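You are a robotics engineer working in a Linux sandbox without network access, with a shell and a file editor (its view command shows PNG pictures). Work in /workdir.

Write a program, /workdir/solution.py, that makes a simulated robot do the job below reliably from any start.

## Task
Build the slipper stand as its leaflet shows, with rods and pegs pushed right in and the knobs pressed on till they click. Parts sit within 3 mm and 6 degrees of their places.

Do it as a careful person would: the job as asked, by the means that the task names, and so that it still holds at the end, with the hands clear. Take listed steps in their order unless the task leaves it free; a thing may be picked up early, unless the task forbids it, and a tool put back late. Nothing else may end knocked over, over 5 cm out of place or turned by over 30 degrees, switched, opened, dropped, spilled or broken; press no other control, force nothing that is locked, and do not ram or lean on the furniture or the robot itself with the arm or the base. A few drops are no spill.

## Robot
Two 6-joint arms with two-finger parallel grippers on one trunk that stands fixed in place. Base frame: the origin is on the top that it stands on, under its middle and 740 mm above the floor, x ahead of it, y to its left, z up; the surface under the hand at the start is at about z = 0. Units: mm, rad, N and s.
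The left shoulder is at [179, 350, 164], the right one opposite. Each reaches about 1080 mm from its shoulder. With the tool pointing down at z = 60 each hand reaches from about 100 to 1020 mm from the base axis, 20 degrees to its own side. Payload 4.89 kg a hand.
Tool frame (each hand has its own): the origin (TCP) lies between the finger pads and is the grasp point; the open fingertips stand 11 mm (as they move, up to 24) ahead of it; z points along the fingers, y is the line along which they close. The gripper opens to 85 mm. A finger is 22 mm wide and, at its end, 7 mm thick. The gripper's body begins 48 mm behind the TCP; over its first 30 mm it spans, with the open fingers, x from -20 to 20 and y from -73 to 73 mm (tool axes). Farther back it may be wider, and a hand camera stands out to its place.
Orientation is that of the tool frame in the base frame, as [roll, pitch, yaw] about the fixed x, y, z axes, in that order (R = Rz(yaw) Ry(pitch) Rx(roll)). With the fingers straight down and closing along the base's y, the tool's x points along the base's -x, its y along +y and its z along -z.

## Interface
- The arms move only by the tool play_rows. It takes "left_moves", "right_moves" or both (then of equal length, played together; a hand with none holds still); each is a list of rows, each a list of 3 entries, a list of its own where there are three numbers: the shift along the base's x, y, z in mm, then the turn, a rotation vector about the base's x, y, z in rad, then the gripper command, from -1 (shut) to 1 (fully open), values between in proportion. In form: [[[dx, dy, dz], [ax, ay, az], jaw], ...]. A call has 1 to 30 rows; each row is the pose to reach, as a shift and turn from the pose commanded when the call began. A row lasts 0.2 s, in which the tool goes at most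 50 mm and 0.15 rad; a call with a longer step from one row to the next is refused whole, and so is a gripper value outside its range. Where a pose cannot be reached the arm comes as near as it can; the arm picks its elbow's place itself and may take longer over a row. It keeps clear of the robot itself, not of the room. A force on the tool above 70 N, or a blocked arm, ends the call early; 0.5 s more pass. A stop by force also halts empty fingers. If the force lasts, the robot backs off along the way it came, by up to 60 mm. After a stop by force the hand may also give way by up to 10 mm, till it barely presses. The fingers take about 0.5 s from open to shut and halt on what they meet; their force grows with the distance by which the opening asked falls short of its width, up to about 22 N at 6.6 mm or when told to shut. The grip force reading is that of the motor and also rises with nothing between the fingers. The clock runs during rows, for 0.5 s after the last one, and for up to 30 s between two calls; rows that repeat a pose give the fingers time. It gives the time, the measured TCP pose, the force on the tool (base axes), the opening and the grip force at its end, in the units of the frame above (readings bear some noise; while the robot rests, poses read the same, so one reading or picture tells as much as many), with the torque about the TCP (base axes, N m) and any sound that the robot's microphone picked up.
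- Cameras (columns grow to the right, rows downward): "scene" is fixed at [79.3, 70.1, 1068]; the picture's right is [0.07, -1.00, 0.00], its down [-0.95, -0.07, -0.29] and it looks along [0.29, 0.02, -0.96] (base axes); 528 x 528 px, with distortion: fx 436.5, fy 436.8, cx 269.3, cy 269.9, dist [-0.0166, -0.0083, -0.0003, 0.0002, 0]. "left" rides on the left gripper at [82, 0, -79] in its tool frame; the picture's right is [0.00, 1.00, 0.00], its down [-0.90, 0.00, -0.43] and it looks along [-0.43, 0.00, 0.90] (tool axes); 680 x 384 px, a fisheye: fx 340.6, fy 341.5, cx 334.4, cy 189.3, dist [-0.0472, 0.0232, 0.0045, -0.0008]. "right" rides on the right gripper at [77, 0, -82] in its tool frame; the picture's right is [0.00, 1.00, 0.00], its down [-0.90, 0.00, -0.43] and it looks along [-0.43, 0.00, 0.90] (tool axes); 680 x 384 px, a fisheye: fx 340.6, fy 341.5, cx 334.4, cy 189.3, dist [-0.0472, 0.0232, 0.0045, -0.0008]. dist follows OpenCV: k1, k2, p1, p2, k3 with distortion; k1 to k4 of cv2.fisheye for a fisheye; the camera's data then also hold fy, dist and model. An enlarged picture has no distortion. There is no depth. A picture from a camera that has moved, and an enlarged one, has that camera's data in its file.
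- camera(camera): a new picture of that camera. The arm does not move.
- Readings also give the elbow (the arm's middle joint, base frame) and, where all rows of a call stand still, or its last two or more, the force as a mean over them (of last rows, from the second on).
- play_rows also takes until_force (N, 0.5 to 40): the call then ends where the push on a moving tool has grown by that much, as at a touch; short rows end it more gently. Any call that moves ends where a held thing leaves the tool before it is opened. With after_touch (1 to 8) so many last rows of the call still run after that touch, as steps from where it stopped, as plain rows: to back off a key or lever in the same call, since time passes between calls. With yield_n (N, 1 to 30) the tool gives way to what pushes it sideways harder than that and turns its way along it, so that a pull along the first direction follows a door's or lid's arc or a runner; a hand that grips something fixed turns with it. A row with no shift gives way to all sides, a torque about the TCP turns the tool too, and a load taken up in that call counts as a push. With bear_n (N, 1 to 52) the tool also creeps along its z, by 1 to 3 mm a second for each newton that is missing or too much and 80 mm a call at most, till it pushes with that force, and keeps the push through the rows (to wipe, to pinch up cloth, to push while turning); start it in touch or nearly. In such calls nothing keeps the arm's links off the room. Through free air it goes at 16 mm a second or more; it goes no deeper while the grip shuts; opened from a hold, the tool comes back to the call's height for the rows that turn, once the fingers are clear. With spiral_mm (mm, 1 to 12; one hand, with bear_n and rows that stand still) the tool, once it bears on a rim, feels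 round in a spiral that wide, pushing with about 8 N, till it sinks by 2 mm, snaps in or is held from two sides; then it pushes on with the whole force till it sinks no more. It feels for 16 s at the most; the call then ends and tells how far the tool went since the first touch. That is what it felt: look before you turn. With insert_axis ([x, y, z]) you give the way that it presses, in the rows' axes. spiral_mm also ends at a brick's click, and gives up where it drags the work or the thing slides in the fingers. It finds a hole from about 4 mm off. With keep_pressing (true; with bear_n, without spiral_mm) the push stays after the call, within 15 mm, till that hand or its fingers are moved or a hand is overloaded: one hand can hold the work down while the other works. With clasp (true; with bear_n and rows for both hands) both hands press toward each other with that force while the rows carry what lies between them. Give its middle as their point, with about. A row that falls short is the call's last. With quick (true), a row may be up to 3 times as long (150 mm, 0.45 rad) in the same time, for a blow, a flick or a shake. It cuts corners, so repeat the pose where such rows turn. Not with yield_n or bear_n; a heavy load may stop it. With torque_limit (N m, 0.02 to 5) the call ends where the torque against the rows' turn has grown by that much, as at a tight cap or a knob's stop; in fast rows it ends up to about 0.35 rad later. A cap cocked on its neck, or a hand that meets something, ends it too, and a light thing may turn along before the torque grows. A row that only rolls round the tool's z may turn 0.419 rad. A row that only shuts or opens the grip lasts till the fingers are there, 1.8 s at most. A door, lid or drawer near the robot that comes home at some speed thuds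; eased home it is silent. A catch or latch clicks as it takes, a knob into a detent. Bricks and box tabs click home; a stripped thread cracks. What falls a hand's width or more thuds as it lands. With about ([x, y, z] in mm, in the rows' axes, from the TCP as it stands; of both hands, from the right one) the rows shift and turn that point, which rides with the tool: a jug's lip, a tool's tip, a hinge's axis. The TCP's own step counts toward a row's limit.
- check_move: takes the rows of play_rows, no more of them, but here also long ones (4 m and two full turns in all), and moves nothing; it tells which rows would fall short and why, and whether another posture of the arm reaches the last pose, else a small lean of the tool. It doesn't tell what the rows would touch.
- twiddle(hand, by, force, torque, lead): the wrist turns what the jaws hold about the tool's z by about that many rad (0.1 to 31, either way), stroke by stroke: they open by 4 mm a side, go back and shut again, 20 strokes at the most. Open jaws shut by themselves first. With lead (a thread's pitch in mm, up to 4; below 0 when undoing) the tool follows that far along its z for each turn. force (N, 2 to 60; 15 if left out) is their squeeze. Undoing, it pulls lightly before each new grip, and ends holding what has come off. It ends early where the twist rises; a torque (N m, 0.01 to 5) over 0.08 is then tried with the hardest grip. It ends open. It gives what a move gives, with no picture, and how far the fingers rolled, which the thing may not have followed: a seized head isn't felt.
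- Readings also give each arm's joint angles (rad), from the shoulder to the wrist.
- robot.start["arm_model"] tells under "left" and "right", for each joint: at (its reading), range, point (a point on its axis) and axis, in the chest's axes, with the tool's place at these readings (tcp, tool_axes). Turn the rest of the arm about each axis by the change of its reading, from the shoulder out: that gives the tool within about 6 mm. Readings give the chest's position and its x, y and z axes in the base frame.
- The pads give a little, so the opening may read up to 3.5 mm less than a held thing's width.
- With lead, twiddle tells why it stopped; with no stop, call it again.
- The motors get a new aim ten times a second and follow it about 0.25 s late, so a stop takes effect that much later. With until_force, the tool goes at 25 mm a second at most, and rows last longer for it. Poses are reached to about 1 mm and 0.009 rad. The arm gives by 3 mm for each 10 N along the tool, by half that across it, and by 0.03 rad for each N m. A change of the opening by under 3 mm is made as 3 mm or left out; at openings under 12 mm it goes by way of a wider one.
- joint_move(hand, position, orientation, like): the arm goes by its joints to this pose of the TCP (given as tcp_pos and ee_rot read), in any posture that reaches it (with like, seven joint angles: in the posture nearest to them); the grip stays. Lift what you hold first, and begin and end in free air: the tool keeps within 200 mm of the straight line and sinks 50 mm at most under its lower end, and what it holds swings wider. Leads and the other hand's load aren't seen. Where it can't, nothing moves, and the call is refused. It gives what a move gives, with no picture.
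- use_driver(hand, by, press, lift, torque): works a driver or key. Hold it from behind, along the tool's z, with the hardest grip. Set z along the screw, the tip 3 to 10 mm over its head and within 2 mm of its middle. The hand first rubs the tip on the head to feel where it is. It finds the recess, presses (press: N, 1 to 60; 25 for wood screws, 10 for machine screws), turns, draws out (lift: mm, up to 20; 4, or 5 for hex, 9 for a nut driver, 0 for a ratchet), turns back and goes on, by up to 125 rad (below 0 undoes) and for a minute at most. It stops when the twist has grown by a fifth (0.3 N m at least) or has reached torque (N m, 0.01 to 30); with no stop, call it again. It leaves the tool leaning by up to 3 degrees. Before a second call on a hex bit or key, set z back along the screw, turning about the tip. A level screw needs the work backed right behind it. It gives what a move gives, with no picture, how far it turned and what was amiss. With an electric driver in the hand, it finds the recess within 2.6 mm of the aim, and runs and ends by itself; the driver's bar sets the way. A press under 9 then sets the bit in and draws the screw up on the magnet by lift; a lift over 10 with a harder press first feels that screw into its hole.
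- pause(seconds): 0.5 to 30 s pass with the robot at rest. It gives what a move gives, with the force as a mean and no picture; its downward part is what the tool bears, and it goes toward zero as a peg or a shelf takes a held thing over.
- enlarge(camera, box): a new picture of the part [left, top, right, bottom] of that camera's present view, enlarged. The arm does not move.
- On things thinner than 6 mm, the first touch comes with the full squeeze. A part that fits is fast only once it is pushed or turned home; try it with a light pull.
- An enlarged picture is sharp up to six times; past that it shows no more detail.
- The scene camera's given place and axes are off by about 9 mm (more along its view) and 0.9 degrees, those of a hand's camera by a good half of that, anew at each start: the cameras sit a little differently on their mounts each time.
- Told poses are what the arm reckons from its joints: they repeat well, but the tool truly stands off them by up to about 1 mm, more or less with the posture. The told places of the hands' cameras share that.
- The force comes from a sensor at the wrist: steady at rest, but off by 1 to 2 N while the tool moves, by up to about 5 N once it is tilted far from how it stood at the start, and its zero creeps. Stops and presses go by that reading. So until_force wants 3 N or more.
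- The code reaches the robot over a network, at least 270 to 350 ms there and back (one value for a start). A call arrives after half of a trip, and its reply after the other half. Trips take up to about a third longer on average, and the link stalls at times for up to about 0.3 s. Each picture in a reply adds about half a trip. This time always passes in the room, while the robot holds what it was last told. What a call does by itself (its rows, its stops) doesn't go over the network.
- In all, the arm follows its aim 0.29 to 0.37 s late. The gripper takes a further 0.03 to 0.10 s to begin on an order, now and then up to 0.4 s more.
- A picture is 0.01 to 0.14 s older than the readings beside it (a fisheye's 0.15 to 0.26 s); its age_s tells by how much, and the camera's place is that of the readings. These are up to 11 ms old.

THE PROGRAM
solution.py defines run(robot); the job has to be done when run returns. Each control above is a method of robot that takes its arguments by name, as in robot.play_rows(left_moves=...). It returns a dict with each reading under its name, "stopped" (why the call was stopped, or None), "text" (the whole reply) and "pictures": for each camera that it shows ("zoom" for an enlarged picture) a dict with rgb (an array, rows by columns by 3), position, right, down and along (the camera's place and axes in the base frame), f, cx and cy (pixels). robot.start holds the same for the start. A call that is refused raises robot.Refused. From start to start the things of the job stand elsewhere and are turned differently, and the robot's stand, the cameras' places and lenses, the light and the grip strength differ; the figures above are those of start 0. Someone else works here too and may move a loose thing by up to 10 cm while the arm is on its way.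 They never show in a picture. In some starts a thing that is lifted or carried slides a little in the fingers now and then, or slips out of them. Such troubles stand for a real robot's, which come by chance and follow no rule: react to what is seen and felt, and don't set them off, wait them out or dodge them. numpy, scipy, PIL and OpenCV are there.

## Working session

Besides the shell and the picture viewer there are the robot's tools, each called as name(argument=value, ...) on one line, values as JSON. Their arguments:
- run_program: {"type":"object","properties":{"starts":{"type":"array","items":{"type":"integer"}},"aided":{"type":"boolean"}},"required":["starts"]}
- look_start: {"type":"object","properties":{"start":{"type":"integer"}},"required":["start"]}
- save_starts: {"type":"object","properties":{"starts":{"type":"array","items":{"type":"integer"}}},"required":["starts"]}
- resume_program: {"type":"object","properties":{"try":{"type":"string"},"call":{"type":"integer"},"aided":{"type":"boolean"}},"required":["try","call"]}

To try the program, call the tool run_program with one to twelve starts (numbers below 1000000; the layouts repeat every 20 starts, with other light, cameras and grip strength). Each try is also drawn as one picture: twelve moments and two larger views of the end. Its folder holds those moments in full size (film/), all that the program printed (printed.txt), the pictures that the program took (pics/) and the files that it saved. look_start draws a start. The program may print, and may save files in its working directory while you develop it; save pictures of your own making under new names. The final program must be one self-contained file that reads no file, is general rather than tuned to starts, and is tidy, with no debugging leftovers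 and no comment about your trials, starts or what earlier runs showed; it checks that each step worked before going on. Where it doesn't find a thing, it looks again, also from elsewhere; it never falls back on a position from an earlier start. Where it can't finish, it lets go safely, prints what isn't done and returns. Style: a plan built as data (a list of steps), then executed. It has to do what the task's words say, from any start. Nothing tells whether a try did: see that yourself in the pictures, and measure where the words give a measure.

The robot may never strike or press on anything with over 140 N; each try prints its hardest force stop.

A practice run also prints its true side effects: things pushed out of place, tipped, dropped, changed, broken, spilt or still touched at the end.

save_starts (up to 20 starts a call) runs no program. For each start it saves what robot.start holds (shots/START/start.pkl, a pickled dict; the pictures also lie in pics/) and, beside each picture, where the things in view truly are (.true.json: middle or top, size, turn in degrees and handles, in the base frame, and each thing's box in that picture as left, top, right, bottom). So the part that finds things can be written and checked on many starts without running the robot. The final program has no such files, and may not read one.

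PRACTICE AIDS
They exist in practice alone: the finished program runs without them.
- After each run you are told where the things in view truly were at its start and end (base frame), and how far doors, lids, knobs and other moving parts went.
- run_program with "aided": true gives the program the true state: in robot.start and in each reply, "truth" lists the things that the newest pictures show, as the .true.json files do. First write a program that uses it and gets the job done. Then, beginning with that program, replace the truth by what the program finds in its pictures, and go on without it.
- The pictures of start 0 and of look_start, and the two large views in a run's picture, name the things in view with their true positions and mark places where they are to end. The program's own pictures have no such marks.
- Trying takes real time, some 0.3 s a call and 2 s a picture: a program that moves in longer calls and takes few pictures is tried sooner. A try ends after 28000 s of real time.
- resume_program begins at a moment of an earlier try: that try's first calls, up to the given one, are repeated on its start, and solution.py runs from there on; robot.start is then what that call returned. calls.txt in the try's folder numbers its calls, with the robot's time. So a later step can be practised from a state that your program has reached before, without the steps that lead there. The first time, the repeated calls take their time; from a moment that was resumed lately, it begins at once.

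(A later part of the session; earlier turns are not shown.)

```bash
cd /workdir; cat src/f_job.py
```

```text
# ---------------------------------------------------------------- the job

SAFE_Z = 260.0


def square(centre, half):
    return np.array(centre, float) + [(i * half, j * half, 0) for i in (-1, 1) for j in (-1, 1)]


def border(pose, half_x, half_y):
    """Points round a level rectangle."""
    return apply(pose, Shape(10).rim(0, half_x, half_y, 0).points)


def box_of(shape, pose, margin=8.0):
    """Corners of a box round a thing."""
    low, high = shape.corners.min(0) - margin, shape.corners.max(0) + margin
    return apply(pose, list(itertools.product(*zip(low, high))))


def level(pose):
    """A part's pose without a pitch or a roll that is too slight to matter."""
    yaw, pitch, roll = Rotation.from_matrix(pose[:3, :3]).as_euler("ZYX", degrees=True)
    return frame(*pose[:3, 3], yaw, pitch * (abs(pitch) > 2), roll * (abs(roll) > 4))


@dataclass(frozen=True)
class Hold:
    """How a kind of part is gripped from above."""
    spots: tuple      # where along it, the best first
    tips: float       # height of the fingertips in its frame
    width: float
    opening: float
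    yaws: tuple       # 180 has the camera on its +x side; at 90 the fingers take it by its ends

    def frames(self, leans):
        """The tool's frames in the part's frame, the most upright first."""
        return [frame(roll=lean) @ tool(x, 0, self.tips + fingertip(self.width), yaw)
                for lean in leans for x in self.spots for yaw in self.yaws]


HOLDS = {
    "heel plate": Hold((0,), 9, 10, 40, (180,)),
    "side board": Hold((0,), 114, 26, 50, (180,)),
    "rod": Hold((96,), -10.5, 19, 32, (180,)),
    "knob": Hold((-3,), -8.5, 22, 36, (0,)),
    "cross rail": Hold((0, 36, -36), 1, 44, 58, (180,)),
    "peg": Hold((6.5,), -9, 15, 27, (180,)),
    "sign": Hold((0,), 17, 4, 24, (180,))}
RELAY_HOLDS = {
    "rod": [Hold((20, -15, -48, -88), -6.5, 10, 24, (180, 0))],
    "knob": [Hold((0,), -9, 25, 40, (90, -90)), Hold((0,), -6, 22, 34, (0, 180))],
    "peg": [Hold((12, 27), -5.5, 15, 27, (180, 0)), Hold((-12, -27), -3.5, 8, 20, (180, 0))]}
LEANS = (0, 8, -8, 14, -14, 20, -20, 28, -28, 36, -36, 44, -44)


@dataclass(frozen=True, eq=False)
class Step:
    title: str
    action: Callable
    kind: str = None
    side: str = "right"
    seat: np.ndarray = None    # where the part ends, in the stand's frame
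    way: tuple = (0, 0, -1)    # along which it goes in
    gates: tuple = ()          # how far it is from its seat where it enters an opening
    short: float = 0.0         # how far from its seat the fingers let go of it
    tip: tuple = (0, 0, 0)     # the point of the part that goes in first


class Job:
    def __init__(self, robot):
        self.robot = robot
        self.hands = {side: Hand(robot, side) for side in ("left", "right")}
        self.left, self.right = self.hands.values()
        self.cast, self.trays = {}, {}
        self.bay = self.stand = self.site = None
        self.obstacles, self.mounted, self.left_at, self.failed_grips = [], [], [], []

    # ------------------------------------------------------------ getting about

    def travel(self, hand, goal, height=SAFE_Z):
        """Up, across and down."""
        hand.settle()
        here = hand.goal
        z = max(height, min(here[2, 3], goal[2, 3]))
        hand.move(*[shifted(T, UP * (z - T[2, 3])) for T in (here, goal) if T[2, 3] < z - 1], goal)

    def park(self, hand):
        y = self.trays[hand.side][1, 3] if hand.side in self.trays else hand.sign * 380
        goal = tool(380, hand.sign * max(abs(y), 330), 330, hand.sign * 0)
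        if hand.sign * (hand.goal[1, 3] - goal[1, 3]) < -30 or self.stand is None:
            self.travel(hand, goal, 330)

    def other(self, hand):
        return self.right if hand is self.left else self.left

    # ------------------------------------------------------------ finding things

    def snap(self, hand, points):
        view = hand.snap(points)
        view.blockers += [(KINDS[s.kind].shape, self.stand @ s.seat) for s in self.mounted]
        return view

    def overview(self, hand, x, y):
        over = (x, y)
        if self.bay is not None:
            over = np.clip(over, (220, self.trays["right"][1, 3]), (self.bay[0, 3] + 30, self.trays["left"][1, 3]))
        self.travel(hand, vantage((*over, 0), 520, 0, 14, 13), 330)
        view = hand.snap(square((x, y, 0), 195))
        self.cast.setdefault(hand.side, colour_cast(view))
        return view

    def survey(self):
        for hand in self.hands.values():
            self.park(hand)
        for hand in self.hands.values():
            centre = np.array([350, 55 + 315 * hand.sign])
            view = self.overview(hand, *centre)
            score, tray = spot(KINDS["tray"], view, centre, 200, self.cast[hand.side])[0]
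            if score < 0.4:
                raise Trouble("a tray is not to be seen")
            self.trays[hand.side] = tray @ frame(yaw=180 * (tray[1, 0] > 0))
            self.obstacles.append(border(tray, 148, 125))
            self.obstacles += [border(T, 100, 22) for s, T in
                               spot(KINDS["cross rail"], view, tray[:2, 3], 200, self.cast[hand.side]) if s > 0.55]
            self.park(hand)
        left, right = self.trays.values()
        self.bay = frame(*(left[:2, 3] + right[:2, 3]) / 2, 0, (heading(left) + heading(right)) / 2)

    def find_base(self):
        """Look for the base between the trays, and then farther round."""
        for x, y in ((0, -60), (0, -170), (-130, -120), (130, -120), (0, 20)):
            centre = apply(self.bay, (x, y, 0))[:2]
            score, pose = spot(KINDS["base"], self.overview(self.right, *centre), centre, 200, self.cast["right"])[0]
            if score > 0.5:
                return pose
        raise Trouble("the base is not to be seen")

    def calibrate(self, hand):
        """Learn where the hand's camera sits and how its arm errs, from views of the base."""
        sightings = []
        for yaw, dx, dy in ((-85, 80, 0), (-85, -60, 0), (0, 0, 0), (85, -60, 0), (85, 80, 0)):
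            hand.move(vantage(self.stand[:3, 3] + (dx, dy, BASE_TOP), 300, yaw))
            view = hand.snap(box_of(BASE, self.stand, 16))
            _, rough = spot(KINDS["base"], view, self.stand[:2, 3], 40, self.cast[hand.side])[0]
            rough = rough @ frame(yaw=180 * round(wrap(heading(self.stand) - heading(rough)) / 180))
            pose, share = max((fit(BASE, shifted(rough, unit(rough[:3, 3] - view.eye) * far), [view], (2, 2, 4, 0.6, 0.6, 1))
                               for far in (-7, 7)), key=lambda found: found[1])
            if share < 0.7:
                raise Trouble("the base is not to be seen")
            edges = Edges(view, BASE, pose, 3)
            sightings.append((view, edges, *edges.nearest(0.7)))

        def misses(p):
            hand.mount_error, hand.lean_error = twist(p[:6]), np.r_[p[6:8], 0]
            base, out = frame(p[8], p[9], 0, p[10]), [p[6:8] * 200]
            for view, edges, offset, weight in sightings:
                expected = apply(view.pose @ inv(hand.camera_at(view.tcp)) @ base, edges.points)
                out.append(np.sqrt(weight) * (((expected - edges.world) * edges.across).sum(1) - offset))
            return np.concatenate(out)

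        hand.shift_error = np.zeros(3)
        solution = least_squares(misses, np.r_[np.zeros(8), self.stand[:2, 3], heading(self.stand)],
                                 loss="soft_l1", f_scale=0.2, x_scale="jac")
        misses(solution.x)
        log("cal", hand.side, solution.x[:3], np.degrees(solution.x[3:8]), solution.x[8:], np.sqrt(np.mean(solution.fun ** 2)))
        return frame(*solution.x[8:10], 0, solution.x[10])

    def label_shows(self, hand, pose):
        """Whether the long side at -y of this pose bears the brass label."""
        hand.move(vantage(apply(pose, (0, -20, BASE_TOP)), 290, heading(pose) + 90, -15))
        view = hand.snap(box_of(BASE, pose))
        x, z = np.meshgrid(np.linspace(-28, 28, 29), np.linspace(8, 16, 5))
        a, b, _ = tint(view.sample(view.rgb, view.project(apply(pose, np.dstack([x, 0 * x - 75, z])))))
        a_side, b_side, _ = tint(view.sample(view.rgb, view.project(apply(pose, np.dstack([x / 2 + 75, 0 * x - 75, z])))))
        log("label", np.median(b - a) - np.median(b_side - a_side))
        return np.median(b - a) - np.median(b_side - a_side) > 0.22

    def sight_stand(self, hand, spread=3.0, view=None):
        """Look at the base and bring its pose up to date."""
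        view = view or self.snap(hand, box_of(BASE, self.stand))
        pose, share = follow(BASE, self.stand, [view], (spread, spread, 0.3, 0.03, 0.03, spread / 2))
        if share < 0.6:
            raise Moved("the base is not where it was")
        self.stand = self.site = frame(*pose[:2, 3], 0, heading(pose))

    def find_stand(self, hand):
        """Find the stand again after it has been moved."""
        self.park(self.other(hand))
        view = self.overview(hand, *self.stand[:2, 3])
        found = spot(KINDS["base"], view, self.stand[:2, 3], 130, self.cast[hand.side])[:2]
        found = [T @ frame(yaw=180 * round(wrap(heading(self.stand) - heading(T)) / 180)) for _, T in found]
        pose, share = max((fit(BASE, T, [view], (4, 4, 0.3, 0.03, 0.03, 3)) for T in found + [self.stand]), key=lambda f: f[1])
        log("stand", pp(pose), share)
        self.stand = frame(*pose[:2, 3], 0, heading(pose))
        self.inspect(hand, [])

    # ------------------------------------------------------------ step 1: the base

    def base_route(self, place):
        """Poses through which the base slides to its place: to the freest spot, round, and on."""
        things = np.vstack(self.obstacles + [border(self.bay @ frame(0, 225), 220, 100), border(frame(), 60, 60)])
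        turn = wrap(heading(place) - heading(self.stand))

        def route(pivot):
            a, b = self.stand[:2, 3], place[:2, 3]
            return ([frame(*(a + k * (pivot - a)), 0, heading(self.stand)) for k in np.linspace(0.2, 1, 5)]
                    + [frame(*pivot, 0, heading(self.stand) + k * turn) for k in np.linspace(0, 1, 25)]
                    + [frame(*(pivot + k * (b - pivot)), 0, heading(place)) for k in np.linspace(0.2, 1, 5)])

        def room(pivot):
            gaps = [norm((abs(apply(inv(T), things)[:, :2]) - (105, 75)).clip(0), axis=1).min() for T in route(pivot)]
            return np.minimum(gaps[4:], 25).min() + 0.1 * np.minimum(gaps, 25).mean() - 0.01 * norm(pivot - place[:2, 3])

        pivot = max((apply(self.bay, (x, y, 0))[:2] for x in range(-40, 41, 10) for y in range(-120, 21, 10)), key=room)
        log("pivot", pivot, room(pivot), turn)
        return [frame(*pivot, 0, heading(self.stand) + k * turn) for k in np.linspace(0, 1, int(abs(turn) / 20) + 2)] + [place]

    def place_base(self, step):
        if self.bay is None:
            self.survey()
        self.stand = self.find_base()
        self.stand = self.calibrate(self.right)
        self.stand = self.stand @ frame(yaw=180 * (self.stand[1, 0] > 0))
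        self.stand = self.stand @ frame(yaw=180 * (not self.label_shows(self.right, self.stand)))
        self.slide_base(self.right, self.bay @ frame(0, 15))
        if not self.label_shows(self.right, self.stand):
            raise Trouble("the label is not in front")
        self.park(self.right)
        self.travel(self.left, vantage(apply(self.stand, (0, 0, BASE_TOP)), 300, -85))
        seen = self.calibrate(self.left)
        self.left.shift_error = self.stand[:3, 3] - seen[:3, 3]

    def drag(self, hand, goal):
        """Move with something that rubs on the table and may catch now and then."""
        for _ in range(4):
            caught = hand.play(hand.line(hand.goal, goal, 12), until_force=25)
            hand.settle()
            if not caught:
                return
        raise Trouble("the base does not slide")

    def slide_base(self, hand, place):
        """Pinch the wall between a slot and the base's end, and slide the base to its place."""
        route = self.base_route(place)
        options = []
        for end, yaw in itertools.product((1, -1), (90, -90)):
            grip = tool(end * 96.3, 0, BASE_TOP - 5 + fingertip(17.5), yaw)
            turns = np.array([hand.wrist_turn(T @ grip) for T in [self.stand] + route])
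            if abs(np.diff(turns)).max() < 90 and abs(turns).max() < 165:
                nearest = min(norm((T @ grip)[:2, 3]) for T in [self.stand] + route)
                options.append((min(nearest, 250) - 0.3 * abs(turns).max(), end, yaw, grip))
        for _, _, _, grip in sorted(options, reverse=True):
            if hand.reaches(shifted(self.stand @ grip, 60 * UP), self.stand @ grip, *[T @ grip for T in route]):
                break
        else:
            raise Trouble("no grip on the base is in reach")
        hand.opening = 22
        for height in (130, 14):
            hand.move(shifted(self.stand @ grip, height * UP))
            self.sight_stand(hand)
        hand.move(shifted(self.stand @ grip, 10 * UP))
        if hand.feel(-10 * UP, 6) and hand.pose[2, 3] > grip[2, 3] + 2:
            raise Trouble("the finger missed the base's slot")
        hand.set_opening(0)
        if abs(hand.width - 16.5) > 4:
            raise Trouble("the base is not between the fingers")
        held = grip
        for T in route + [place] * 2:
            self.drag(hand, T @ held)
            view = hand.snap(box_of(BASE, T, 20))
            self.stand = max((fit(BASE, hand.pose @ frame(yaw=lag) @ inv(grip), [view], (1.5, 3, 0.3, 0.03, 0.03, 2))
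                              for lag in range(-16, 17, 8)), key=lambda found: found[1])[0]
            self.stand = frame(*self.stand[:2, 3], 0, heading(self.stand))
            held = inv(self.stand) @ hand.goal
            log("slid", pp(self.stand), "for", pp(T), "held", pp(held))
        hand.move(self.stand @ grip)
        hand.set_opening(23)
        hand.move(shifted(hand.goal, 60 * UP))
        hand.opening = FULL_OPEN
        hand.move(vantage(apply(self.stand, (0, 0, BASE_TOP)), 300, heading(self.stand) + 90))
        self.sight_stand(hand, 8)

    # ------------------------------------------------------------ fetching a part

    def has_room(self, goal):
        """Whether the gripper's body and camera keep off the table and the stand at this frame of the tool."""
        x, y, z = apply(inv(self.stand) @ goal, HULL).T
        top = 172 if any(step.kind == "side board" for step in self.mounted) else 50
        return (z > np.where((abs(x) < 115) & (abs(y) < 75), top, 22)).all()

    def grip_for(self, hand, kind, pose, holds):
        """Of these holds, one that the arm reaches, with its most upright frame; or None. What has failed comes last."""
        def failures(choice):
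            goal = pose @ choice[1]
            return sum(norm((goal - T)[:3, 3]) < 12 and abs(goal[:2, 1] @ T[:2, 1]) > 0.5 for T in self.failed_grips)

        choices = [(hold, grip) for hold in holds for grip in hold.frames(LEANS if kind.round else (0,))]
< truncated lines 299-551 >
...         hand.feel(way * (self.gap(hand, step) - (gap or -3)), 5, 6)
            log("part", pp(inv(self.site) @ hand.pose @ hand.load), round(self.gap(hand, step), 1))
            if self.gap(hand, step) < gap + 2.5:
                return True
            if step.way[2]:
                break
            hand.rest()
            aside = np.cross(way, np.cross(hand.force - hand.idle, way))
            log("aside", aside)
            if norm(aside) < 1.5:
                break
            hand.move(shifted(hand.goal, unit(aside)))
        return False

    def withdraw(self, hand, step, gap):
        hand.feel(self.stand[:3, :3] @ step.way * min(0, self.gap(hand, step) - gap), 15, 6)

    def enter(self, hand, step, end):
        """Put the part's tip through its first opening. What stops on the rim feels round, or is lined up anew."""
        gate = step.gates[0]
        for raised in (0, 0, 0) if step.way[2] else (0, 1.5, -1.5):
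            self.line_up(hand, step, gate, raised)
            if self.advance(hand, step, end):
                return
            if step.kind != "rod":
                hand.play([hand.goal] * 5, bear_n=10, spiral_mm=3, insert_axis=(self.stand[:3, :3] @ step.way).tolist())
                log("spiral", pp(inv(self.site) @ hand.pose @ hand.load), round(self.gap(hand, step), 1))
                if self.gap(hand, step) < end + 2.5:
                    return
            self.withdraw(hand, step, gate + 12)
            hand.settle()
        raise Trouble(f"the {step.kind} does not go in")

    def cross(self, hand, step):
        """Push a rod on, across the stand and into the far board."""
        gate, other = step.gates[1], self.other(hand)
        other.move(shifted(other.goal, self.stand[:3, :3] @ step.way * (step.gates[0] - gate)))
        if not self.advance(hand, step, gate + 10):
            raise Trouble("the rod is stuck")
        for _ in range(3):
            self.swing(hand, step, gate)
            if self.advance(hand, step, step.short):
                return
            self.withdraw(hand, step, gate + 10)
        raise Trouble("the rod does not go into the far board")

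    # ------------------------------------------------------------ pressing

    def prop(self, hand, point, way, run):
        """Bring the side of the shut fingers to a point of the stand, along `way`."""
        way = np.array(way, float)
        goal = self.stand @ tool(*point - 11 * way + UP * (fingertip(0) - 7), 180 * (way[0] < 0))
        start = shifted(goal, -run * self.stand[:3, :3] @ way)
        hand.opening = 0
        self.travel(hand, shifted(start, 25 * UP), 200)
        if hand.feel(-25 * UP, 5, 5):
            raise Trouble("something is in the fingers' way")
        hand.feel(goal[:3, 3] - hand.goal[:3, 3], 4, 3)
        hand.aim_known = False
        log("prop", pp(inv(self.stand) @ hand.pose))

    def leave(self, hand, way):
        back = shifted(hand.goal, -10 * self.stand[:3, :3] @ way)
        hand.move(back, shifted(back, 70 * UP))

    def play_both(self, goals):
        reply = self.robot.play_rows(**{f"{hand.side}_moves": hand.rows([T] * 3) for hand, T in goals.items()})
        for hand, T in goals.items():
            hand.read(reply)
            hand.aim = hand.told if reply["stopped"] else hand.to_told(T)

    def squeeze(self, end, force):
        """The right hand holds its fingers at `end` while the left closes in, until a snap or that force."""
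        way = self.stand[:3, 0]
        idle = (self.right.force - self.left.force) @ way / 2
        for _ in range(14):
            back = np.clip(end + 11 - apply(inv(self.stand), self.right.pose[:3, 3])[0], -2, 2)
            self.play_both({self.left: shifted(self.left.goal, 1.2 * way), self.right: shifted(self.right.goal, back * way)})
            push = (self.right.force - self.left.force) @ way / 2 - min(idle, 0)
            log("sq", round(back, 1), round(push, 1), round(apply(inv(self.stand), self.left.pose[:3, 3])[0], 1), self.left.snapped)
            if self.left.snapped or push > force:
                break
        self.play_both({hand: hand.pose for hand in self.hands.values()})
        return push

    # ------------------------------------------------------------ checking

    def inspect(self, hand, steps, limit=2.5):
        """Look at the stand. Returns those of the steps whose part is not in its seat."""
        self.park(self.other(hand))
        hand.opening = FULL_OPEN
        for aside in (0, 35 * hand.sign, -20 * hand.sign):
            self.travel(hand, vantage(apply(self.stand, (0, 0, 70)), 330, heading(self.stand) + 90 - aside, -8), 260)
            view = self.snap(hand, apply(self.stand, list(itertools.product((-125, 125), (-80, 80), (0, 170)))))
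            self.sight_stand(hand, 3, view)
            steps = [step for step in steps if not self.offset(view, step, self.cast[hand.side]) < limit]
            if not steps:
                break
        return steps

    def offset(self, view, step, cast):
        """How far a part is from its seat."""
        seat, kind = self.stand @ step.seat, KINDS[step.kind]
        every, view.blockers = view.blockers, [(shape, T) for shape, T in view.blockers if not np.allclose(T, seat, atol=8)]
        spread = (0.5, 0.5, 1, 0.3, 2, 0.3) if kind.shape is BOARD else (3, 1, 1, 0.3, 0.5, 0.5)
        pose, share = follow(kind.shape, seat, [view], spread)
        there = share > 0.38 and coloured(kind, view, pose, cast)
        view.blockers = every
        middle = kind.shape.corners.mean(0)
        log("is", step.title, pp(inv(seat) @ pose), round(share, 2), there)
        return norm(apply(pose, middle) - apply(seat, middle)) if there else np.inf

    # ------------------------------------------------------------ the steps

    def bring(self, step):
        """Have the step's part in the hand, before its first opening."""
        hand = self.hands[step.side]
        if hand.load is None:
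            self.park(self.other(hand))
            self.fetch(hand, KINDS[step.kind])
        self.site = self.stand
        self.travel(hand, self.before(hand, step, step.gates[0] + 30), 230)
        hand.rest()
        hand.idle = hand.force
        return hand

    def release(self, hand, step):
        hand.load, self.left_at = None, []
        hand.set_opening(HOLDS[step.kind].opening)
        hand.move(shifted(hand.goal, 60 * UP))
        if step not in self.mounted:
            self.mounted.append(step)

    def confirm(self, hand, step, limit=6.0):
        """Check the step's part. If it has come to lie beside its seat, it is to be fetched from there."""
        if self.inspect(hand, [step], limit):
            beside = self.stand[:2, 3]
            stray = self.find(hand, KINDS[step.kind], [beside])
            if stray is not None and abs(apply(inv(self.bay), stray[:3, 3])[0]) < 180 and (
                    norm((stray - self.stand @ step.seat)[:3, 3]) > 3):
                self.mounted.remove(step)
                self.left_at = [stray[:2, 3]]
            raise Trouble(f"the {step.kind} is not in its seat")

    def lower(self, step):
        """A part that goes in from above."""
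        if step not in self.mounted:
            hand = self.bring(step)
            self.enter(hand, step, 0)
            self.release(hand, step)
        self.confirm(self.hands[step.side], step)

    def push_in(self, hand, step):
        """Push a rod or a peg the rest of the way with the shut fingers."""
        end = KINDS[step.kind].shape.corners[:, 0].max() + 1.5
        self.prop(hand, apply(step.seat, (end, 0, 0)), step.way, 28)
        self.leave(hand, step.way)

    def thread(self, step):
        """A rod, held by its head, goes through both boards while the other hand's camera watches."""
        hand = self.hands[step.side]
        if step not in self.mounted:
            self.bring(step)
            self.enter(hand, step, step.gates[0] - 20)
            self.cross(hand, step)
            self.release(hand, step)
            self.park(self.other(hand))
        self.push_in(hand, step)
        self.confirm(hand, step)

    def lock(self, step):
        """A peg goes in while the other hand backs the frame, at the rail's far end or at the peg that is there."""
        hand, back = self.hands[step.side], np.negative(step.way)
        pegged = any(s.kind == "peg" and s is not step for s in self.mounted)
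        end, z = (PEG_END, PEG_Z) if pegged else (100, RAIL_Z + 10)
        if step not in self.mounted:
            self.bring(step)
        self.prop(self.other(hand), np.array([end * step.way[0], 0, z]), back, 16)
        if step not in self.mounted:
            self.enter(hand, step, step.short)
            self.release(hand, step)
        self.push_in(hand, step)
        self.leave(self.other(hand), back)
        self.confirm(hand, step)

    def press_on(self, step):
        """A knob: the right hand backs the rod's head while the left presses the knob on till it snaps."""
        head = np.array([ROD_END, step.seat[1, 3], ROD_Z])
        if step not in self.mounted:
            hand = self.bring(step)
            hand.snapped = False
            self.prop(self.right, head, LEFT, 14)
            self.enter(hand, step, 4)
            self.squeeze(ROD_END, 22)
            self.release(hand, step)
        elif not self.left.snapped:
            self.prop(self.right, head, LEFT, 14)
        if not self.left.snapped:
            self.prop(self.left, apply(step.seat, (-14.5, 0, 0)), RIGHT, 14)
            self.squeeze(ROD_END, 40)
            self.leave(self.left, RIGHT)
        self.leave(self.right, LEFT)
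        if not self.left.snapped:
            raise Trouble("the knob did not snap on")
        self.confirm(self.left, step, 8)

    def straighten(self, step):
        """Stand the side boards upright by pinching each tenon where it belongs."""
        hand, boards = self.hands[step.side], [s for s in self.mounted if s.kind == "side board"]
        self.inspect(hand, [])
        for board in boards:
            grip = self.stand @ board.seat @ tool(0, 0, 124 + fingertip(12), 90)
            hand.opening = 44
            self.travel(hand, shifted(grip, 35 * UP), 230)
            if hand.feel(-35 * UP, 5, 5):
                raise Trouble("something is in the fingers' way")
            hand.set_opening(0)
            hand.set_opening(30)
            hand.move(shifted(hand.goal, 45 * UP))
        if self.inspect(hand, boards, 1.8):
            raise Trouble("a side board leans")

    def push_pegs(self, step):
        """Both hands push the pegs right in, which also stands the frame upright."""
        self.left.snapped = False
        for hand, way in ((self.right, LEFT), (self.left, RIGHT)):
            self.prop(hand, np.array([-way[0] * PEG_END, 0, PEG_Z]), way, 12)
        push = self.squeeze(PEG_END, 7)
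        self.leave(self.left, RIGHT)
        self.leave(self.right, LEFT)
        if push < 5 or self.inspect(self.right, [s for s in self.mounted if s.kind == "peg"]):
            raise Trouble("a peg is not right in")

    def review(self, step):
        """Measure every part. A frame that leans is stood up again."""
        if self.inspect(self.right, self.mounted, 2.0):
            self.push_pegs(step)
            amiss = self.inspect(self.right, self.mounted, 3.0)
            if amiss:
                raise Trouble("not in its seat: " + ", ".join(s.title for s in amiss))
        self.park(self.right)

    # ------------------------------------------------------------ when a step fails

    def clear(self, step):
        """Get both hands clear of the work. A part that is still held stays in the hand."""
        for hand in self.hands.values():
            hand.rest()
            if hand.load is not None and not hand.holds:
                hand.load = None
                self.left_at = [hand.pose[:2, 3]]
        hand = self.hands[step.side]
        if hand.load is not None and norm((hand.pose @ hand.load - self.stand @ step.seat)[:3, 3]) < step.gates[0] + 25:
            self.withdraw(hand, step, step.gates[0] + 30)
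        for hand in self.hands.values():
            if hand.load is None and hand.pose[2, 3] < 220:
                hand.set_opening(min(FULL_OPEN, hand.width + 8))
                hand.feel(UP * (230 - hand.pose[2, 3]), 15, 6)

    def recover(self, step, trouble, keep):
        """After a failure: hands clear, a held part kept for another try or else put back, the stand found again."""
        self.clear(step)
        hand = self.hands[step.side]
        if hand.load is not None and not (keep and hand.hold is HOLDS[step.kind]):
            self.put_down(hand, hand.taken_at)
        if isinstance(trouble, Moved) and step is not PLAN[0]:
            self.find_stand(hand if hand.load is None else self.other(hand))

    def perform(self, step):
        """Do a step, in a few attempts if need be. Returns whether it was done."""
        for keep in (True, False) * 3:
            log("=== step", PLAN.index(step), step.title)
            try:
                step.action(self, step)
                return True
            except (Trouble, self.robot.Refused) as trouble:
                print(f"{step.title}: {trouble}")
                log("TROUBLE", trouble)
                try:
                    self.recover(step, trouble, keep)
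                except (Trouble, self.robot.Refused) as further:
                    print(f"{step.title}: {further}")
                    log("TROUBLE in recovery", further)
        return False


LEFT, RIGHT = (-1, 0, 0), (1, 0, 0)
PLAN = [
    Step("base, label to the front", Job.place_base),
    Step("heel plate", Job.lower, "heel plate", "left", frame(z=RECESS_FLOOR), gates=(6,)),
    Step("right side board", Job.lower, "side board", "left", frame(BOARD_X, 0, BASE_TOP), gates=(16,), tip=(0, 0, -16)),
    Step("left side board", Job.lower, "side board", "left", frame(-BOARD_X, 0, BASE_TOP), gates=(16,), tip=(0, 0, -16)),
    Step("back rod", Job.thread, "rod", "right", frame(2, ROD_Y, ROD_Z), LEFT, (188, 26), 10, (-103, 0, 0)),
    Step("front rod", Job.thread, "rod", "right", frame(2, -ROD_Y, ROD_Z), LEFT, (188, 26), 10, (-103, 0, 0)),
    Step("back knob", Job.press_on, "knob", "left", frame(-99.5, ROD_Y, KNOB_Z), RIGHT, (16,), 0, (12.5, 0, 0)),
    Step("front knob", Job.press_on, "knob", "left", frame(-99.5, -ROD_Y, KNOB_Z), RIGHT, (16,), 0, (12.5, 0, 0)),
    Step("side boards upright", Job.straighten),
    Step("cross rail", Job.lower, "cross rail", "right", frame(z=RAIL_Z), gates=(33,)),
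    Step("right peg", Job.lock, "peg", "right", frame(90, 0, PEG_Z), LEFT, (27,), 16.5, (-30, 0, 0)),
    Step("left peg", Job.lock, "peg", "left", frame(-90, 0, PEG_Z, 180), RIGHT, (27,), 16.5, (-30, 0, 0)),
    Step("pegs right in", Job.push_pegs),
    Step("sign", Job.lower, "sign", "right", frame(z=RAIL_Z + 5), gates=(9,)),
    Step("last check", Job.review),
]
```

```bash
cd /workdir; sed -n 295,555p src/f_job.py
```

```text
            goal = pose @ choice[1]
            return sum(norm((goal - T)[:3, 3]) < 12 and abs(goal[:2, 1] @ T[:2, 1]) > 0.5 for T in self.failed_grips)

        choices = [(hold, grip) for hold in holds for grip in hold.frames(LEANS if kind.round else (0,))]
        for hold, grip in sorted(choices, key=failures):
            goal = level(pose) @ grip
            if self.has_room(goal) and hand.reaches(goal @ frame(z=-150), goal, shifted(goal, 40 * UP)):
                log("grip", pp(grip), round(norm(goal[:2, 3] - hand.axis)))
                return hold, grip
        return None

    def locate(self, hand, kind, rough, eye):
        """The true pose of a part that was spotted from `eye`, at whatever height it lies; or None."""
        views, middle = [], rough[:3, 3] + UP * (kind.level - kind.rest)
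        tilt = min(np.clip((420 - middle[0]) / 9, 5, 24), (160 + self.bay[0, 3] - middle[0]) / 8)
        about = frame(*middle, roll=16 * hand.sign * (kind.shape is BOARD))
        for yaw, more in ((0, -8), (-25 * hand.sign, 9)):
            self.travel(hand, about @ vantage((0, 0, 0), 320, yaw, tilt + more, 13), 200)
            views.append(self.snap(hand, box_of(kind.shape, rough, 25)))
        guesses = [(rough, (4, 4, 1.5, 0.3, 0.3, 4))]
        if kind.lying is not None:
            ray = (middle - eye) / (middle - eye)[2]
            slant = frame(pitch=800 / np.ptp(kind.shape.corners[:, 0])) if kind.round else frame(roll=18)
            for turn, top in itertools.product((frame(), slant, inv(slant)), (TRAY_FLOOR, 0, 13, BASE_TOP)):
                guess = shifted(rough, ray * (top + kind.lying - rough[2, 3])) @ turn
                guesses.append((guess, (4, 4, 3, 0.3 if kind.round else 4, 3, 4)))
        best, best_share = None, 0.38
        for guess, spread in guesses:
            pose, _ = fit(kind.shape, guess, views, spread)
            share = min(fit(kind.shape, pose, [view], (1, 1, 0.3, 0.3, 1, 0.5), nearby=True)[1] for view in views)
            if share > best_share + 0.06 and coloured(kind, views[0], pose, self.cast[hand.side]):
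                best, best_share = pose, share
            if best_share > 0.65:
                break
        return best

    def places(self, hand):
        """Where to look for a part: where it was last let go, in its tray, and all over this side of the table."""
        tray = self.trays[hand.side][:2, 3]
        return self.left_at + [tray, tray] + [apply(self.bay, (-hand.sign * x, y, 0))[:2] for x, y in (
            (100, -120), (400, 100), (400, -150), (-200, -100))]

    def find(self, hand, kind, places):
        """The pose of a loose part of this kind, or None."""
        for centre in places:
            view = self.overview(hand, *centre)
            found = spot(kind, view, centre, 200, self.cast[hand.side])
            log("found", kind.name, [(round(s, 2), pp(T)) for s, T in found if s > 0.3])
            found = [(s < found[0][0] - 0.15, hand.sign * T[1, 3], T) for s, T in found if s > 0.45 and self.within_bounds(T)]
            for _, _, rough in sorted(found, key=lambda f: f[:2]):
                rough = rough @ frame(yaw=180 * (kind.period == 180 and rough[1, 0] > 0))
                pose = self.locate(hand, kind, rough, view.eye)
                if pose is not None:
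                    return pose
        return None

    def within_bounds(self, pose):
        """Whether this is a place for a loose part: off the leaflet, the walls and the parts that are mounted."""
        x, y, _ = apply(inv(self.bay), pose[:3, 3])
        x_stand, y_stand, _ = apply(inv(self.stand), pose[:3, 3])
        on_stand = abs(x_stand) < 120 and abs(y_stand) < 75 and len(self.mounted) > 1
        return abs(x) < 580 and -260 < y < (135 if abs(x) < 260 else 225) and not on_stand

    def take(self, hand, kind, pose, choice):
        """Grip a part and lift it. It is looked at again on the way, since it may have been moved."""
        if choice is None:
            raise Trouble(f"there is no grip on the {kind.name}")
        (hold, grip), pose = choice, level(pose)
        hand.opening = hold.opening
        hand.move(pose @ grip @ frame(z=-150), pose @ grip @ frame(z=-45))
        hand.settle()
        seen, share = fit(kind.shape, pose, [hand.snap(box_of(kind.shape, pose, 15))], (2, 2, 0.3, 0.3, 0.5, 1.5))
        if share < 0.45:
            raise Trouble(f"the {kind.name} is not where it was")
        pose = level(seen)
        self.failed_grips.append(pose @ grip)
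        hand.move(pose @ grip @ frame(z=-30))
        if hand.feel(30 * (pose @ grip)[:3, 2], 5, 5):
            log("touched early", untwist(inv(pose @ grip) @ hand.pose))
            if norm((hand.pose - pose @ grip)[:3, 3]) > min(8, -hold.tips if kind.round else 8):
                raise Trouble(f"the fingers do not get round the {kind.name}")
            hand.move(hand.goal @ frame(z=fingertip(hold.opening) - fingertip(hold.width) - 1.5))
        if fit(kind.shape, seen, [hand.snap(box_of(kind.shape, seen))], (1, 1, 0.3, 0.3, 0.5, 0.5))[1] < 0.35:
            raise Trouble(f"the {kind.name} is not where it was")
        hand.set_opening(0)
        log("width", hand.width, "force", hand.force)
        if abs(hand.width - hold.width) > 2.5:
            hand.set_opening(hold.opening)
            raise Trouble(f"the fingers did not close on the {kind.name} alone")
        self.failed_grips = []
        hand.taken_at, hand.hold, hand.load = hand.goal, hold, inv(grip)
        hand.load[[0, 2], 3] = (inv(hand.pose) @ pose)[[0, 2], 3]
        hand.move(shifted(hand.goal, 40 * UP), step=10)
        hand.rest()
        log("width", hand.width, "force", hand.force, hand.torque, "load", pp(hand.load))
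        if not hand.holds:
            raise Trouble(f"the {kind.name} is not in the hand")
        if grip[2, 2] > -0.995:
            hand.move(hand.goal @ frame(z=-80))

    def put_down(self, hand, goal, height=230.0):
        """Set the held part down where the tool's frame `goal` has it resting, and let go."""
        self.travel(hand, shifted(goal, 35 * UP), height)
        hand.feel(-40 * UP, 4, 4)
        pose, hand.load = hand.pose @ hand.load, None
        self.left_at = [pose[:2, 3]]
        hand.set_opening(hand.width + 15)
        hand.move(hand.goal @ frame(z=-40))
        return pose

    def bore_shows(self, hand, pose):
        """Whether the knob's end at -x is the open one."""
        hand.move(vantage(pose[:3, 3], 190, heading(pose), -15, -5))
        view = hand.snap(box_of(KNOB, pose))
        face, _ = fit(KNOB, pose, [view], (1.5, 1.5, 0.3, 0.3, 0.3, 1.5))
        middle, round_it = (np.median(view.sample(view.tones, view.project(apply(face, Shape().ring(-12.5, 0, 0, r).points[None]))))
                            for r in (2.5, 6.7))
        log("bore", middle, round_it)
        return middle < 0.85 * round_it

    def relay(self, hand, kind, pose):
        """Move a round part to where the fingers get well round it: a knob to its tray's floor, others before the stand."""
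        self.take(hand, kind, pose, self.grip_for(hand, kind, pose, RELAY_HOLDS[kind.name]))
        if kind.shape is KNOB:
            tray = self.trays[hand.side]
            place = min((tray @ frame(60, 25, TRAY_FLOOR + kind.lying, yaw) for yaw in (0, 180)),
                        key=lambda T: abs(wrap(tool_yaw(hand.placing(T, True)) - tool_yaw(hand.goal))))
            height = 80 if norm((pose - tray)[:2, 3]) < 170 else 230
        else:
            place, height = self.stand @ frame(-45 * hand.sign, -125, kind.lying, 90 + 90 * hand.sign), 230
        pose = self.put_down(hand, hand.placing(place, True), height)
        pose = frame(*pose[:2, 3], place[2, 3], heading(place))
        pose = self.locate(hand, kind, pose, pose[:3, 3] + 300 * UP)
        if pose is None:
            raise Trouble(f"the {kind.name} is not where it was put")
        return pose

    def fetch(self, hand, kind):
        """Find a part and take it as it is to be held for mounting."""
        pose, holds = self.find(hand, kind, self.places(hand)), [HOLDS[kind.name]]
        if pose is None:
            raise Trouble(f"no {kind.name} is to be seen")
        awkward = kind.shape is KNOB or (kind.round and len(self.failed_grips) > 1)
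        choice = None if awkward else self.grip_for(hand, kind, pose, holds)
        if choice is None and kind.round:
            pose = self.relay(hand, kind, pose)
            if kind.shape is KNOB:
                pose = level(pose) @ frame(yaw=180 * self.bore_shows(hand, level(pose)))
            choice = self.grip_for(hand, kind, pose, holds)
        self.take(hand, kind, pose, choice)

    def sight_load(self, hand, kind, also=np.zeros((0, 3))):
        """Look at the part in the hand and bring its place there up to date."""
        view = self.snap(hand, np.vstack([box_of(kind.shape, hand.pose @ hand.load), also]))
        pose, share = follow(kind.shape, hand.pose @ hand.load, [view], (3, 0.5, 3, 0.3, 3, 0.5))
        if share < 0.5:
            pose, share = max((fit(kind.shape, hand.pose @ frame(pitch=turn) @ hand.load, [view], (5, 0.5, 5, 0.3, 3, 0.5))
                               for turn in range(-18, 19, 6)), key=lambda found: found[1])
        if share < 0.4 or not hand.holds:
            raise Trouble(f"the {kind.name} is not in the hand as it was")
        hand.load = inv(hand.pose) @ pose
        log("load", pp(hand.load), round(share, 2))
        view.blockers.append((kind.shape, pose))
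        return view

    # ------------------------------------------------------------ lining a part up

    def gap(self, hand, step):
        """How far the held part's tip still has to go."""
        return (apply(step.seat, step.tip) - apply(inv(self.site) @ hand.pose @ hand.load, step.tip)) @ step.way

    def before(self, hand, step, distance):
        """The tool's frame that has the held part lined up this far before its seat."""
        return hand.placing(self.site @ shifted(step.seat, -distance * np.array(step.way)), KINDS[step.kind].round)

    def witness(self, hand, step, gate):
        """The other hand's camera measures the rod against the hole that it enters next, from two sides."""
        other, views = self.other(hand), []
        hole = apply(step.seat, step.tip) - gate * np.array(step.way)
        board = self.stand @ frame(np.copysign(BOARD_X, hole[0]), 0, BASE_TOP)
        for lean in (27, -27):
            goal = self.stand @ frame(*hole, roll=lean + 0.1 * hole[1]) @ vantage((10, 0, 0), 200, 180, 10, 3)
            self.travel(other, goal, 240 if norm(goal[:2, 3] - other.goal[:2, 3]) < 130 else 300)
            view = self.snap(other, apply(self.stand, square(hole + (35, 0, 0), 75)))
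            view.blockers = view.blockers[:1] + [(ROD, hand.pose @ hand.load)]
            seen, share = follow(BOARD, board, [view], (2, 2, 1, 1, 1.5, 0.5))
            if share < 0.5:
                raise Trouble("the side board is not where it was")
            there = apply(self.stand, hole)
            log("board off", apply(inv(self.stand) @ seen @ inv(board), there) - hole, round(share, 2))
            view.pose = shifted(view.pose, there - apply(seen @ inv(board), there))
            view.blockers[1:] = [(BOARD, self.stand @ frame(x, 0, BASE_TOP)) for x in (-BOARD_X, BOARD_X)]
            views.append(view)
        pose, share = fit(ROD, hand.pose @ hand.load, views, (1.5, 1.5, 2.5, 0.03, 1.2, 0.5))
        if share < 0.5:
            raise Trouble("the rod is not to be seen")
        log("witness", apply(inv(self.stand) @ pose, step.tip), "own", apply(inv(self.stand) @ hand.pose @ hand.load, step.tip), round(share, 2))
        hand.load = inv(hand.pose) @ pose

    def look(self, hand, step, gate):
        """Measure the held part and, where it shows, what the part goes into."""
        kind = KINDS[step.kind]
        if step.kind == "rod":
            self.sight_load(hand, kind)
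            self.witness(hand, step, gate)
        elif step.kind == "knob":
            rod = self.stand @ frame(0, *step.seat[1:3, 3])
            view = self.sight_load(hand, kind, box_of(ROD_STUB, rod))
            view.blockers = []
            seen, share = fit(ROD_STUB, rod, [view], (0.3, 2, 0.1, 0.03, 0.03, 0.03))
            self.site = shifted(self.stand, (seen - rod)[:3, 3] * (share > 0.7))
        elif step.kind == "sign":
            rail = self.site @ frame(z=RAIL_Z)
            rail, share = follow(RAIL, rail, [self.sight_load(hand, kind, box_of(RAIL, rail))], (2, 1, 0.3, 0.1, 0.1, 0.5))
            if share < 0.5:
                raise Trouble("the cross rail is not where it was")
            self.site = frame(*rail[:2, 3], 0, heading(rail))
        elif step.kind in ("cross rail", "peg"):
            self.sight_load(hand, kind)
        else:
            self.sight_stand(hand, 2, self.sight_load(hand, kind, box_of(BASE, self.stand)))

    def line_up(self, hand, step, gate, raised):
        """Bring the part's tip, truly aligned, to just before an opening."""
        tip, way = np.array(step.tip), self.stand[:3, :3] @ step.way
        self.look(hand, step, gate)
        for _ in range(3):
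            hand.turn_to(self.before(hand, step, gate + 9), apply(hand.load, tip), way)
            self.look(hand, step, gate)
            if norm(untwist(inv(self.before(hand, step, gate)) @ hand.pose)[3:]) < 0.03:
                break
        for distance in (5.5, 2):
            if hand.home_in(shifted(self.before(hand, step, gate + distance), raised * UP), apply(hand.load, tip)):
                break
        log("lined", pp(inv(self.site) @ hand.pose @ hand.load), apply(inv(self.site) @ hand.pose @ hand.load, tip))

    def swing(self, hand, step, gate):
        """Swing a rod about the hole that it is in, till its tip points at the other one."""
        way = self.stand[:3, :3] @ step.way
        for _ in range(3):
            self.witness(hand, step, gate)
            rod, gap = hand.pose @ hand.load, self.gap(hand, step)
            miss = apply(self.stand @ step.seat, step.tip) - gap * way - apply(rod, step.tip)
            log("miss", miss)
            if norm(miss) < 1.3:
                break
            arm = step.gates[0] - 6 - gap
            pivot = np.array(step.tip) + (arm, 0, 0)
            about = frame(*apply(rod, pivot))
            hand.turn_to(about @ twist(np.r_[0, 0, 0, np.cross(way, miss) / arm]) @ inv(about) @ hand.goal,
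                         apply(hand.load, pivot), way)

    def advance(self, hand, step, gap):
        """Push the part on until it is this far from its seat, giving way to what presses on it from the side."""
        way = self.stand[:3, :3] @ step.way
        for _ in range(4):
            hand.feel(way * (self.gap(hand, step) - (gap or -3)), 5, 6)
            log("part", pp(inv(self.site) @ hand.pose @ hand.load), round(self.gap(hand, step), 1))
            if self.gap(hand, step) < gap + 2.5:
                return True
            if step.way[2]:
```

resume_program(try="034_start14", call=485)

```text
start 14: the program ran to its end; ended at 1124 s after 196 calls; force stops 1, the hardest at 70 N; side effects: none; picture: runs/035_start14/film.png
truly, at the start (base frame, mm): slipper stand base middle [186.0, -14.0, 12.0], turned -102.0 degrees; heel plate middle [313.0, 254.0, 20.0], turned -90.0 degrees; cross rail middle [319.0, -295.0, 19.0], turned 90.0 degrees; slipper sign middle [361.0, -256.0, 22.0], turned -90.0 degrees; side board middle [307.0, 427.0, 86.0], turned -90.0 degrees; brass rod middle [180.0, -318.0, 22.0], turned 0.0 degrees; locking peg middle [188.0, 234.0, 22.0], turned -179.0 degrees; side board middle [307.0, 366.0, 86.0], turned -90.0 degrees; brass rod middle [225.0, -318.0, 22.0], turned 0.0 degrees; locking peg middle [361.0, -396.0, 22.0], turned -172.0 degrees; rod knob middle [188.0, 397.0, 22.0], turned 0.0 degrees; rod knob middle [188.0, 327.0, 22.0], turned 0.0 degrees; slipper stand leaflet middle [495.0, 0.0, 133.0], turned -90.0 degrees; rod tray middle [273.0, -316.0, 10.0], turned -90.0 degrees
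truly, at the end (base frame, mm): slipper stand base middle [283.0, 3.0, 12.0], turned -90.0 degrees; heel plate middle [282.0, 2.0, 33.0], turned -90.0 degrees; cross rail middle [283.0, 2.0, 141.0], turned 90.0 degrees; slipper sign middle [362.0, -256.0, 22.0], turned -90.0 degrees; side board middle [283.0, 83.0, 88.0], turned -90.0 degrees; brass rod middle [336.0, -1.0, 115.0], turned -180.0 degrees; locking peg middle [283.0, 104.0, 152.0], turned -17.0 degrees; side board middle [283.0, -79.0, 88.0], turned -90.0 degrees; brass rod middle [229.0, -1.0, 115.0], turned -180.0 degrees; locking peg middle [283.0, -88.0, 152.0], turned -180.0 degrees; rod knob middle [229.0, 101.0, 115.0], turned 180.0 degrees; rod knob middle [336.0, 102.0, 115.0], turned -180.0 degrees; slipper stand leaflet middle [495.0, 0.0, 133.0], turned -90.0 degrees; rod tray middle [273.0, -316.0, 10.0], turned -90.0 degrees
                                                                                                                                                                                                                                                                                                                                                                                                                                                                                                                                                                                                                                                                                                                                                                                                                                                                                                                                                                                                                                                                                                                                                                                                                                                                                                                                                                                                                                                                                                                                        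                                                                                                                                                                                                                                                                                                                                                                                                                                                                                                                                                                                                                                                                                                                                              
['9:fingers do not get round cross rail', '10:peg is not in its seat', '11:peg is not in its seat', '11:left hand was stopped: out of reach', '11:it found no way there; nothing moved', "11:something is in fingers' way", "11:something is in fingers' way", "11:something is in fingers' way", 'GAVE UP']
```

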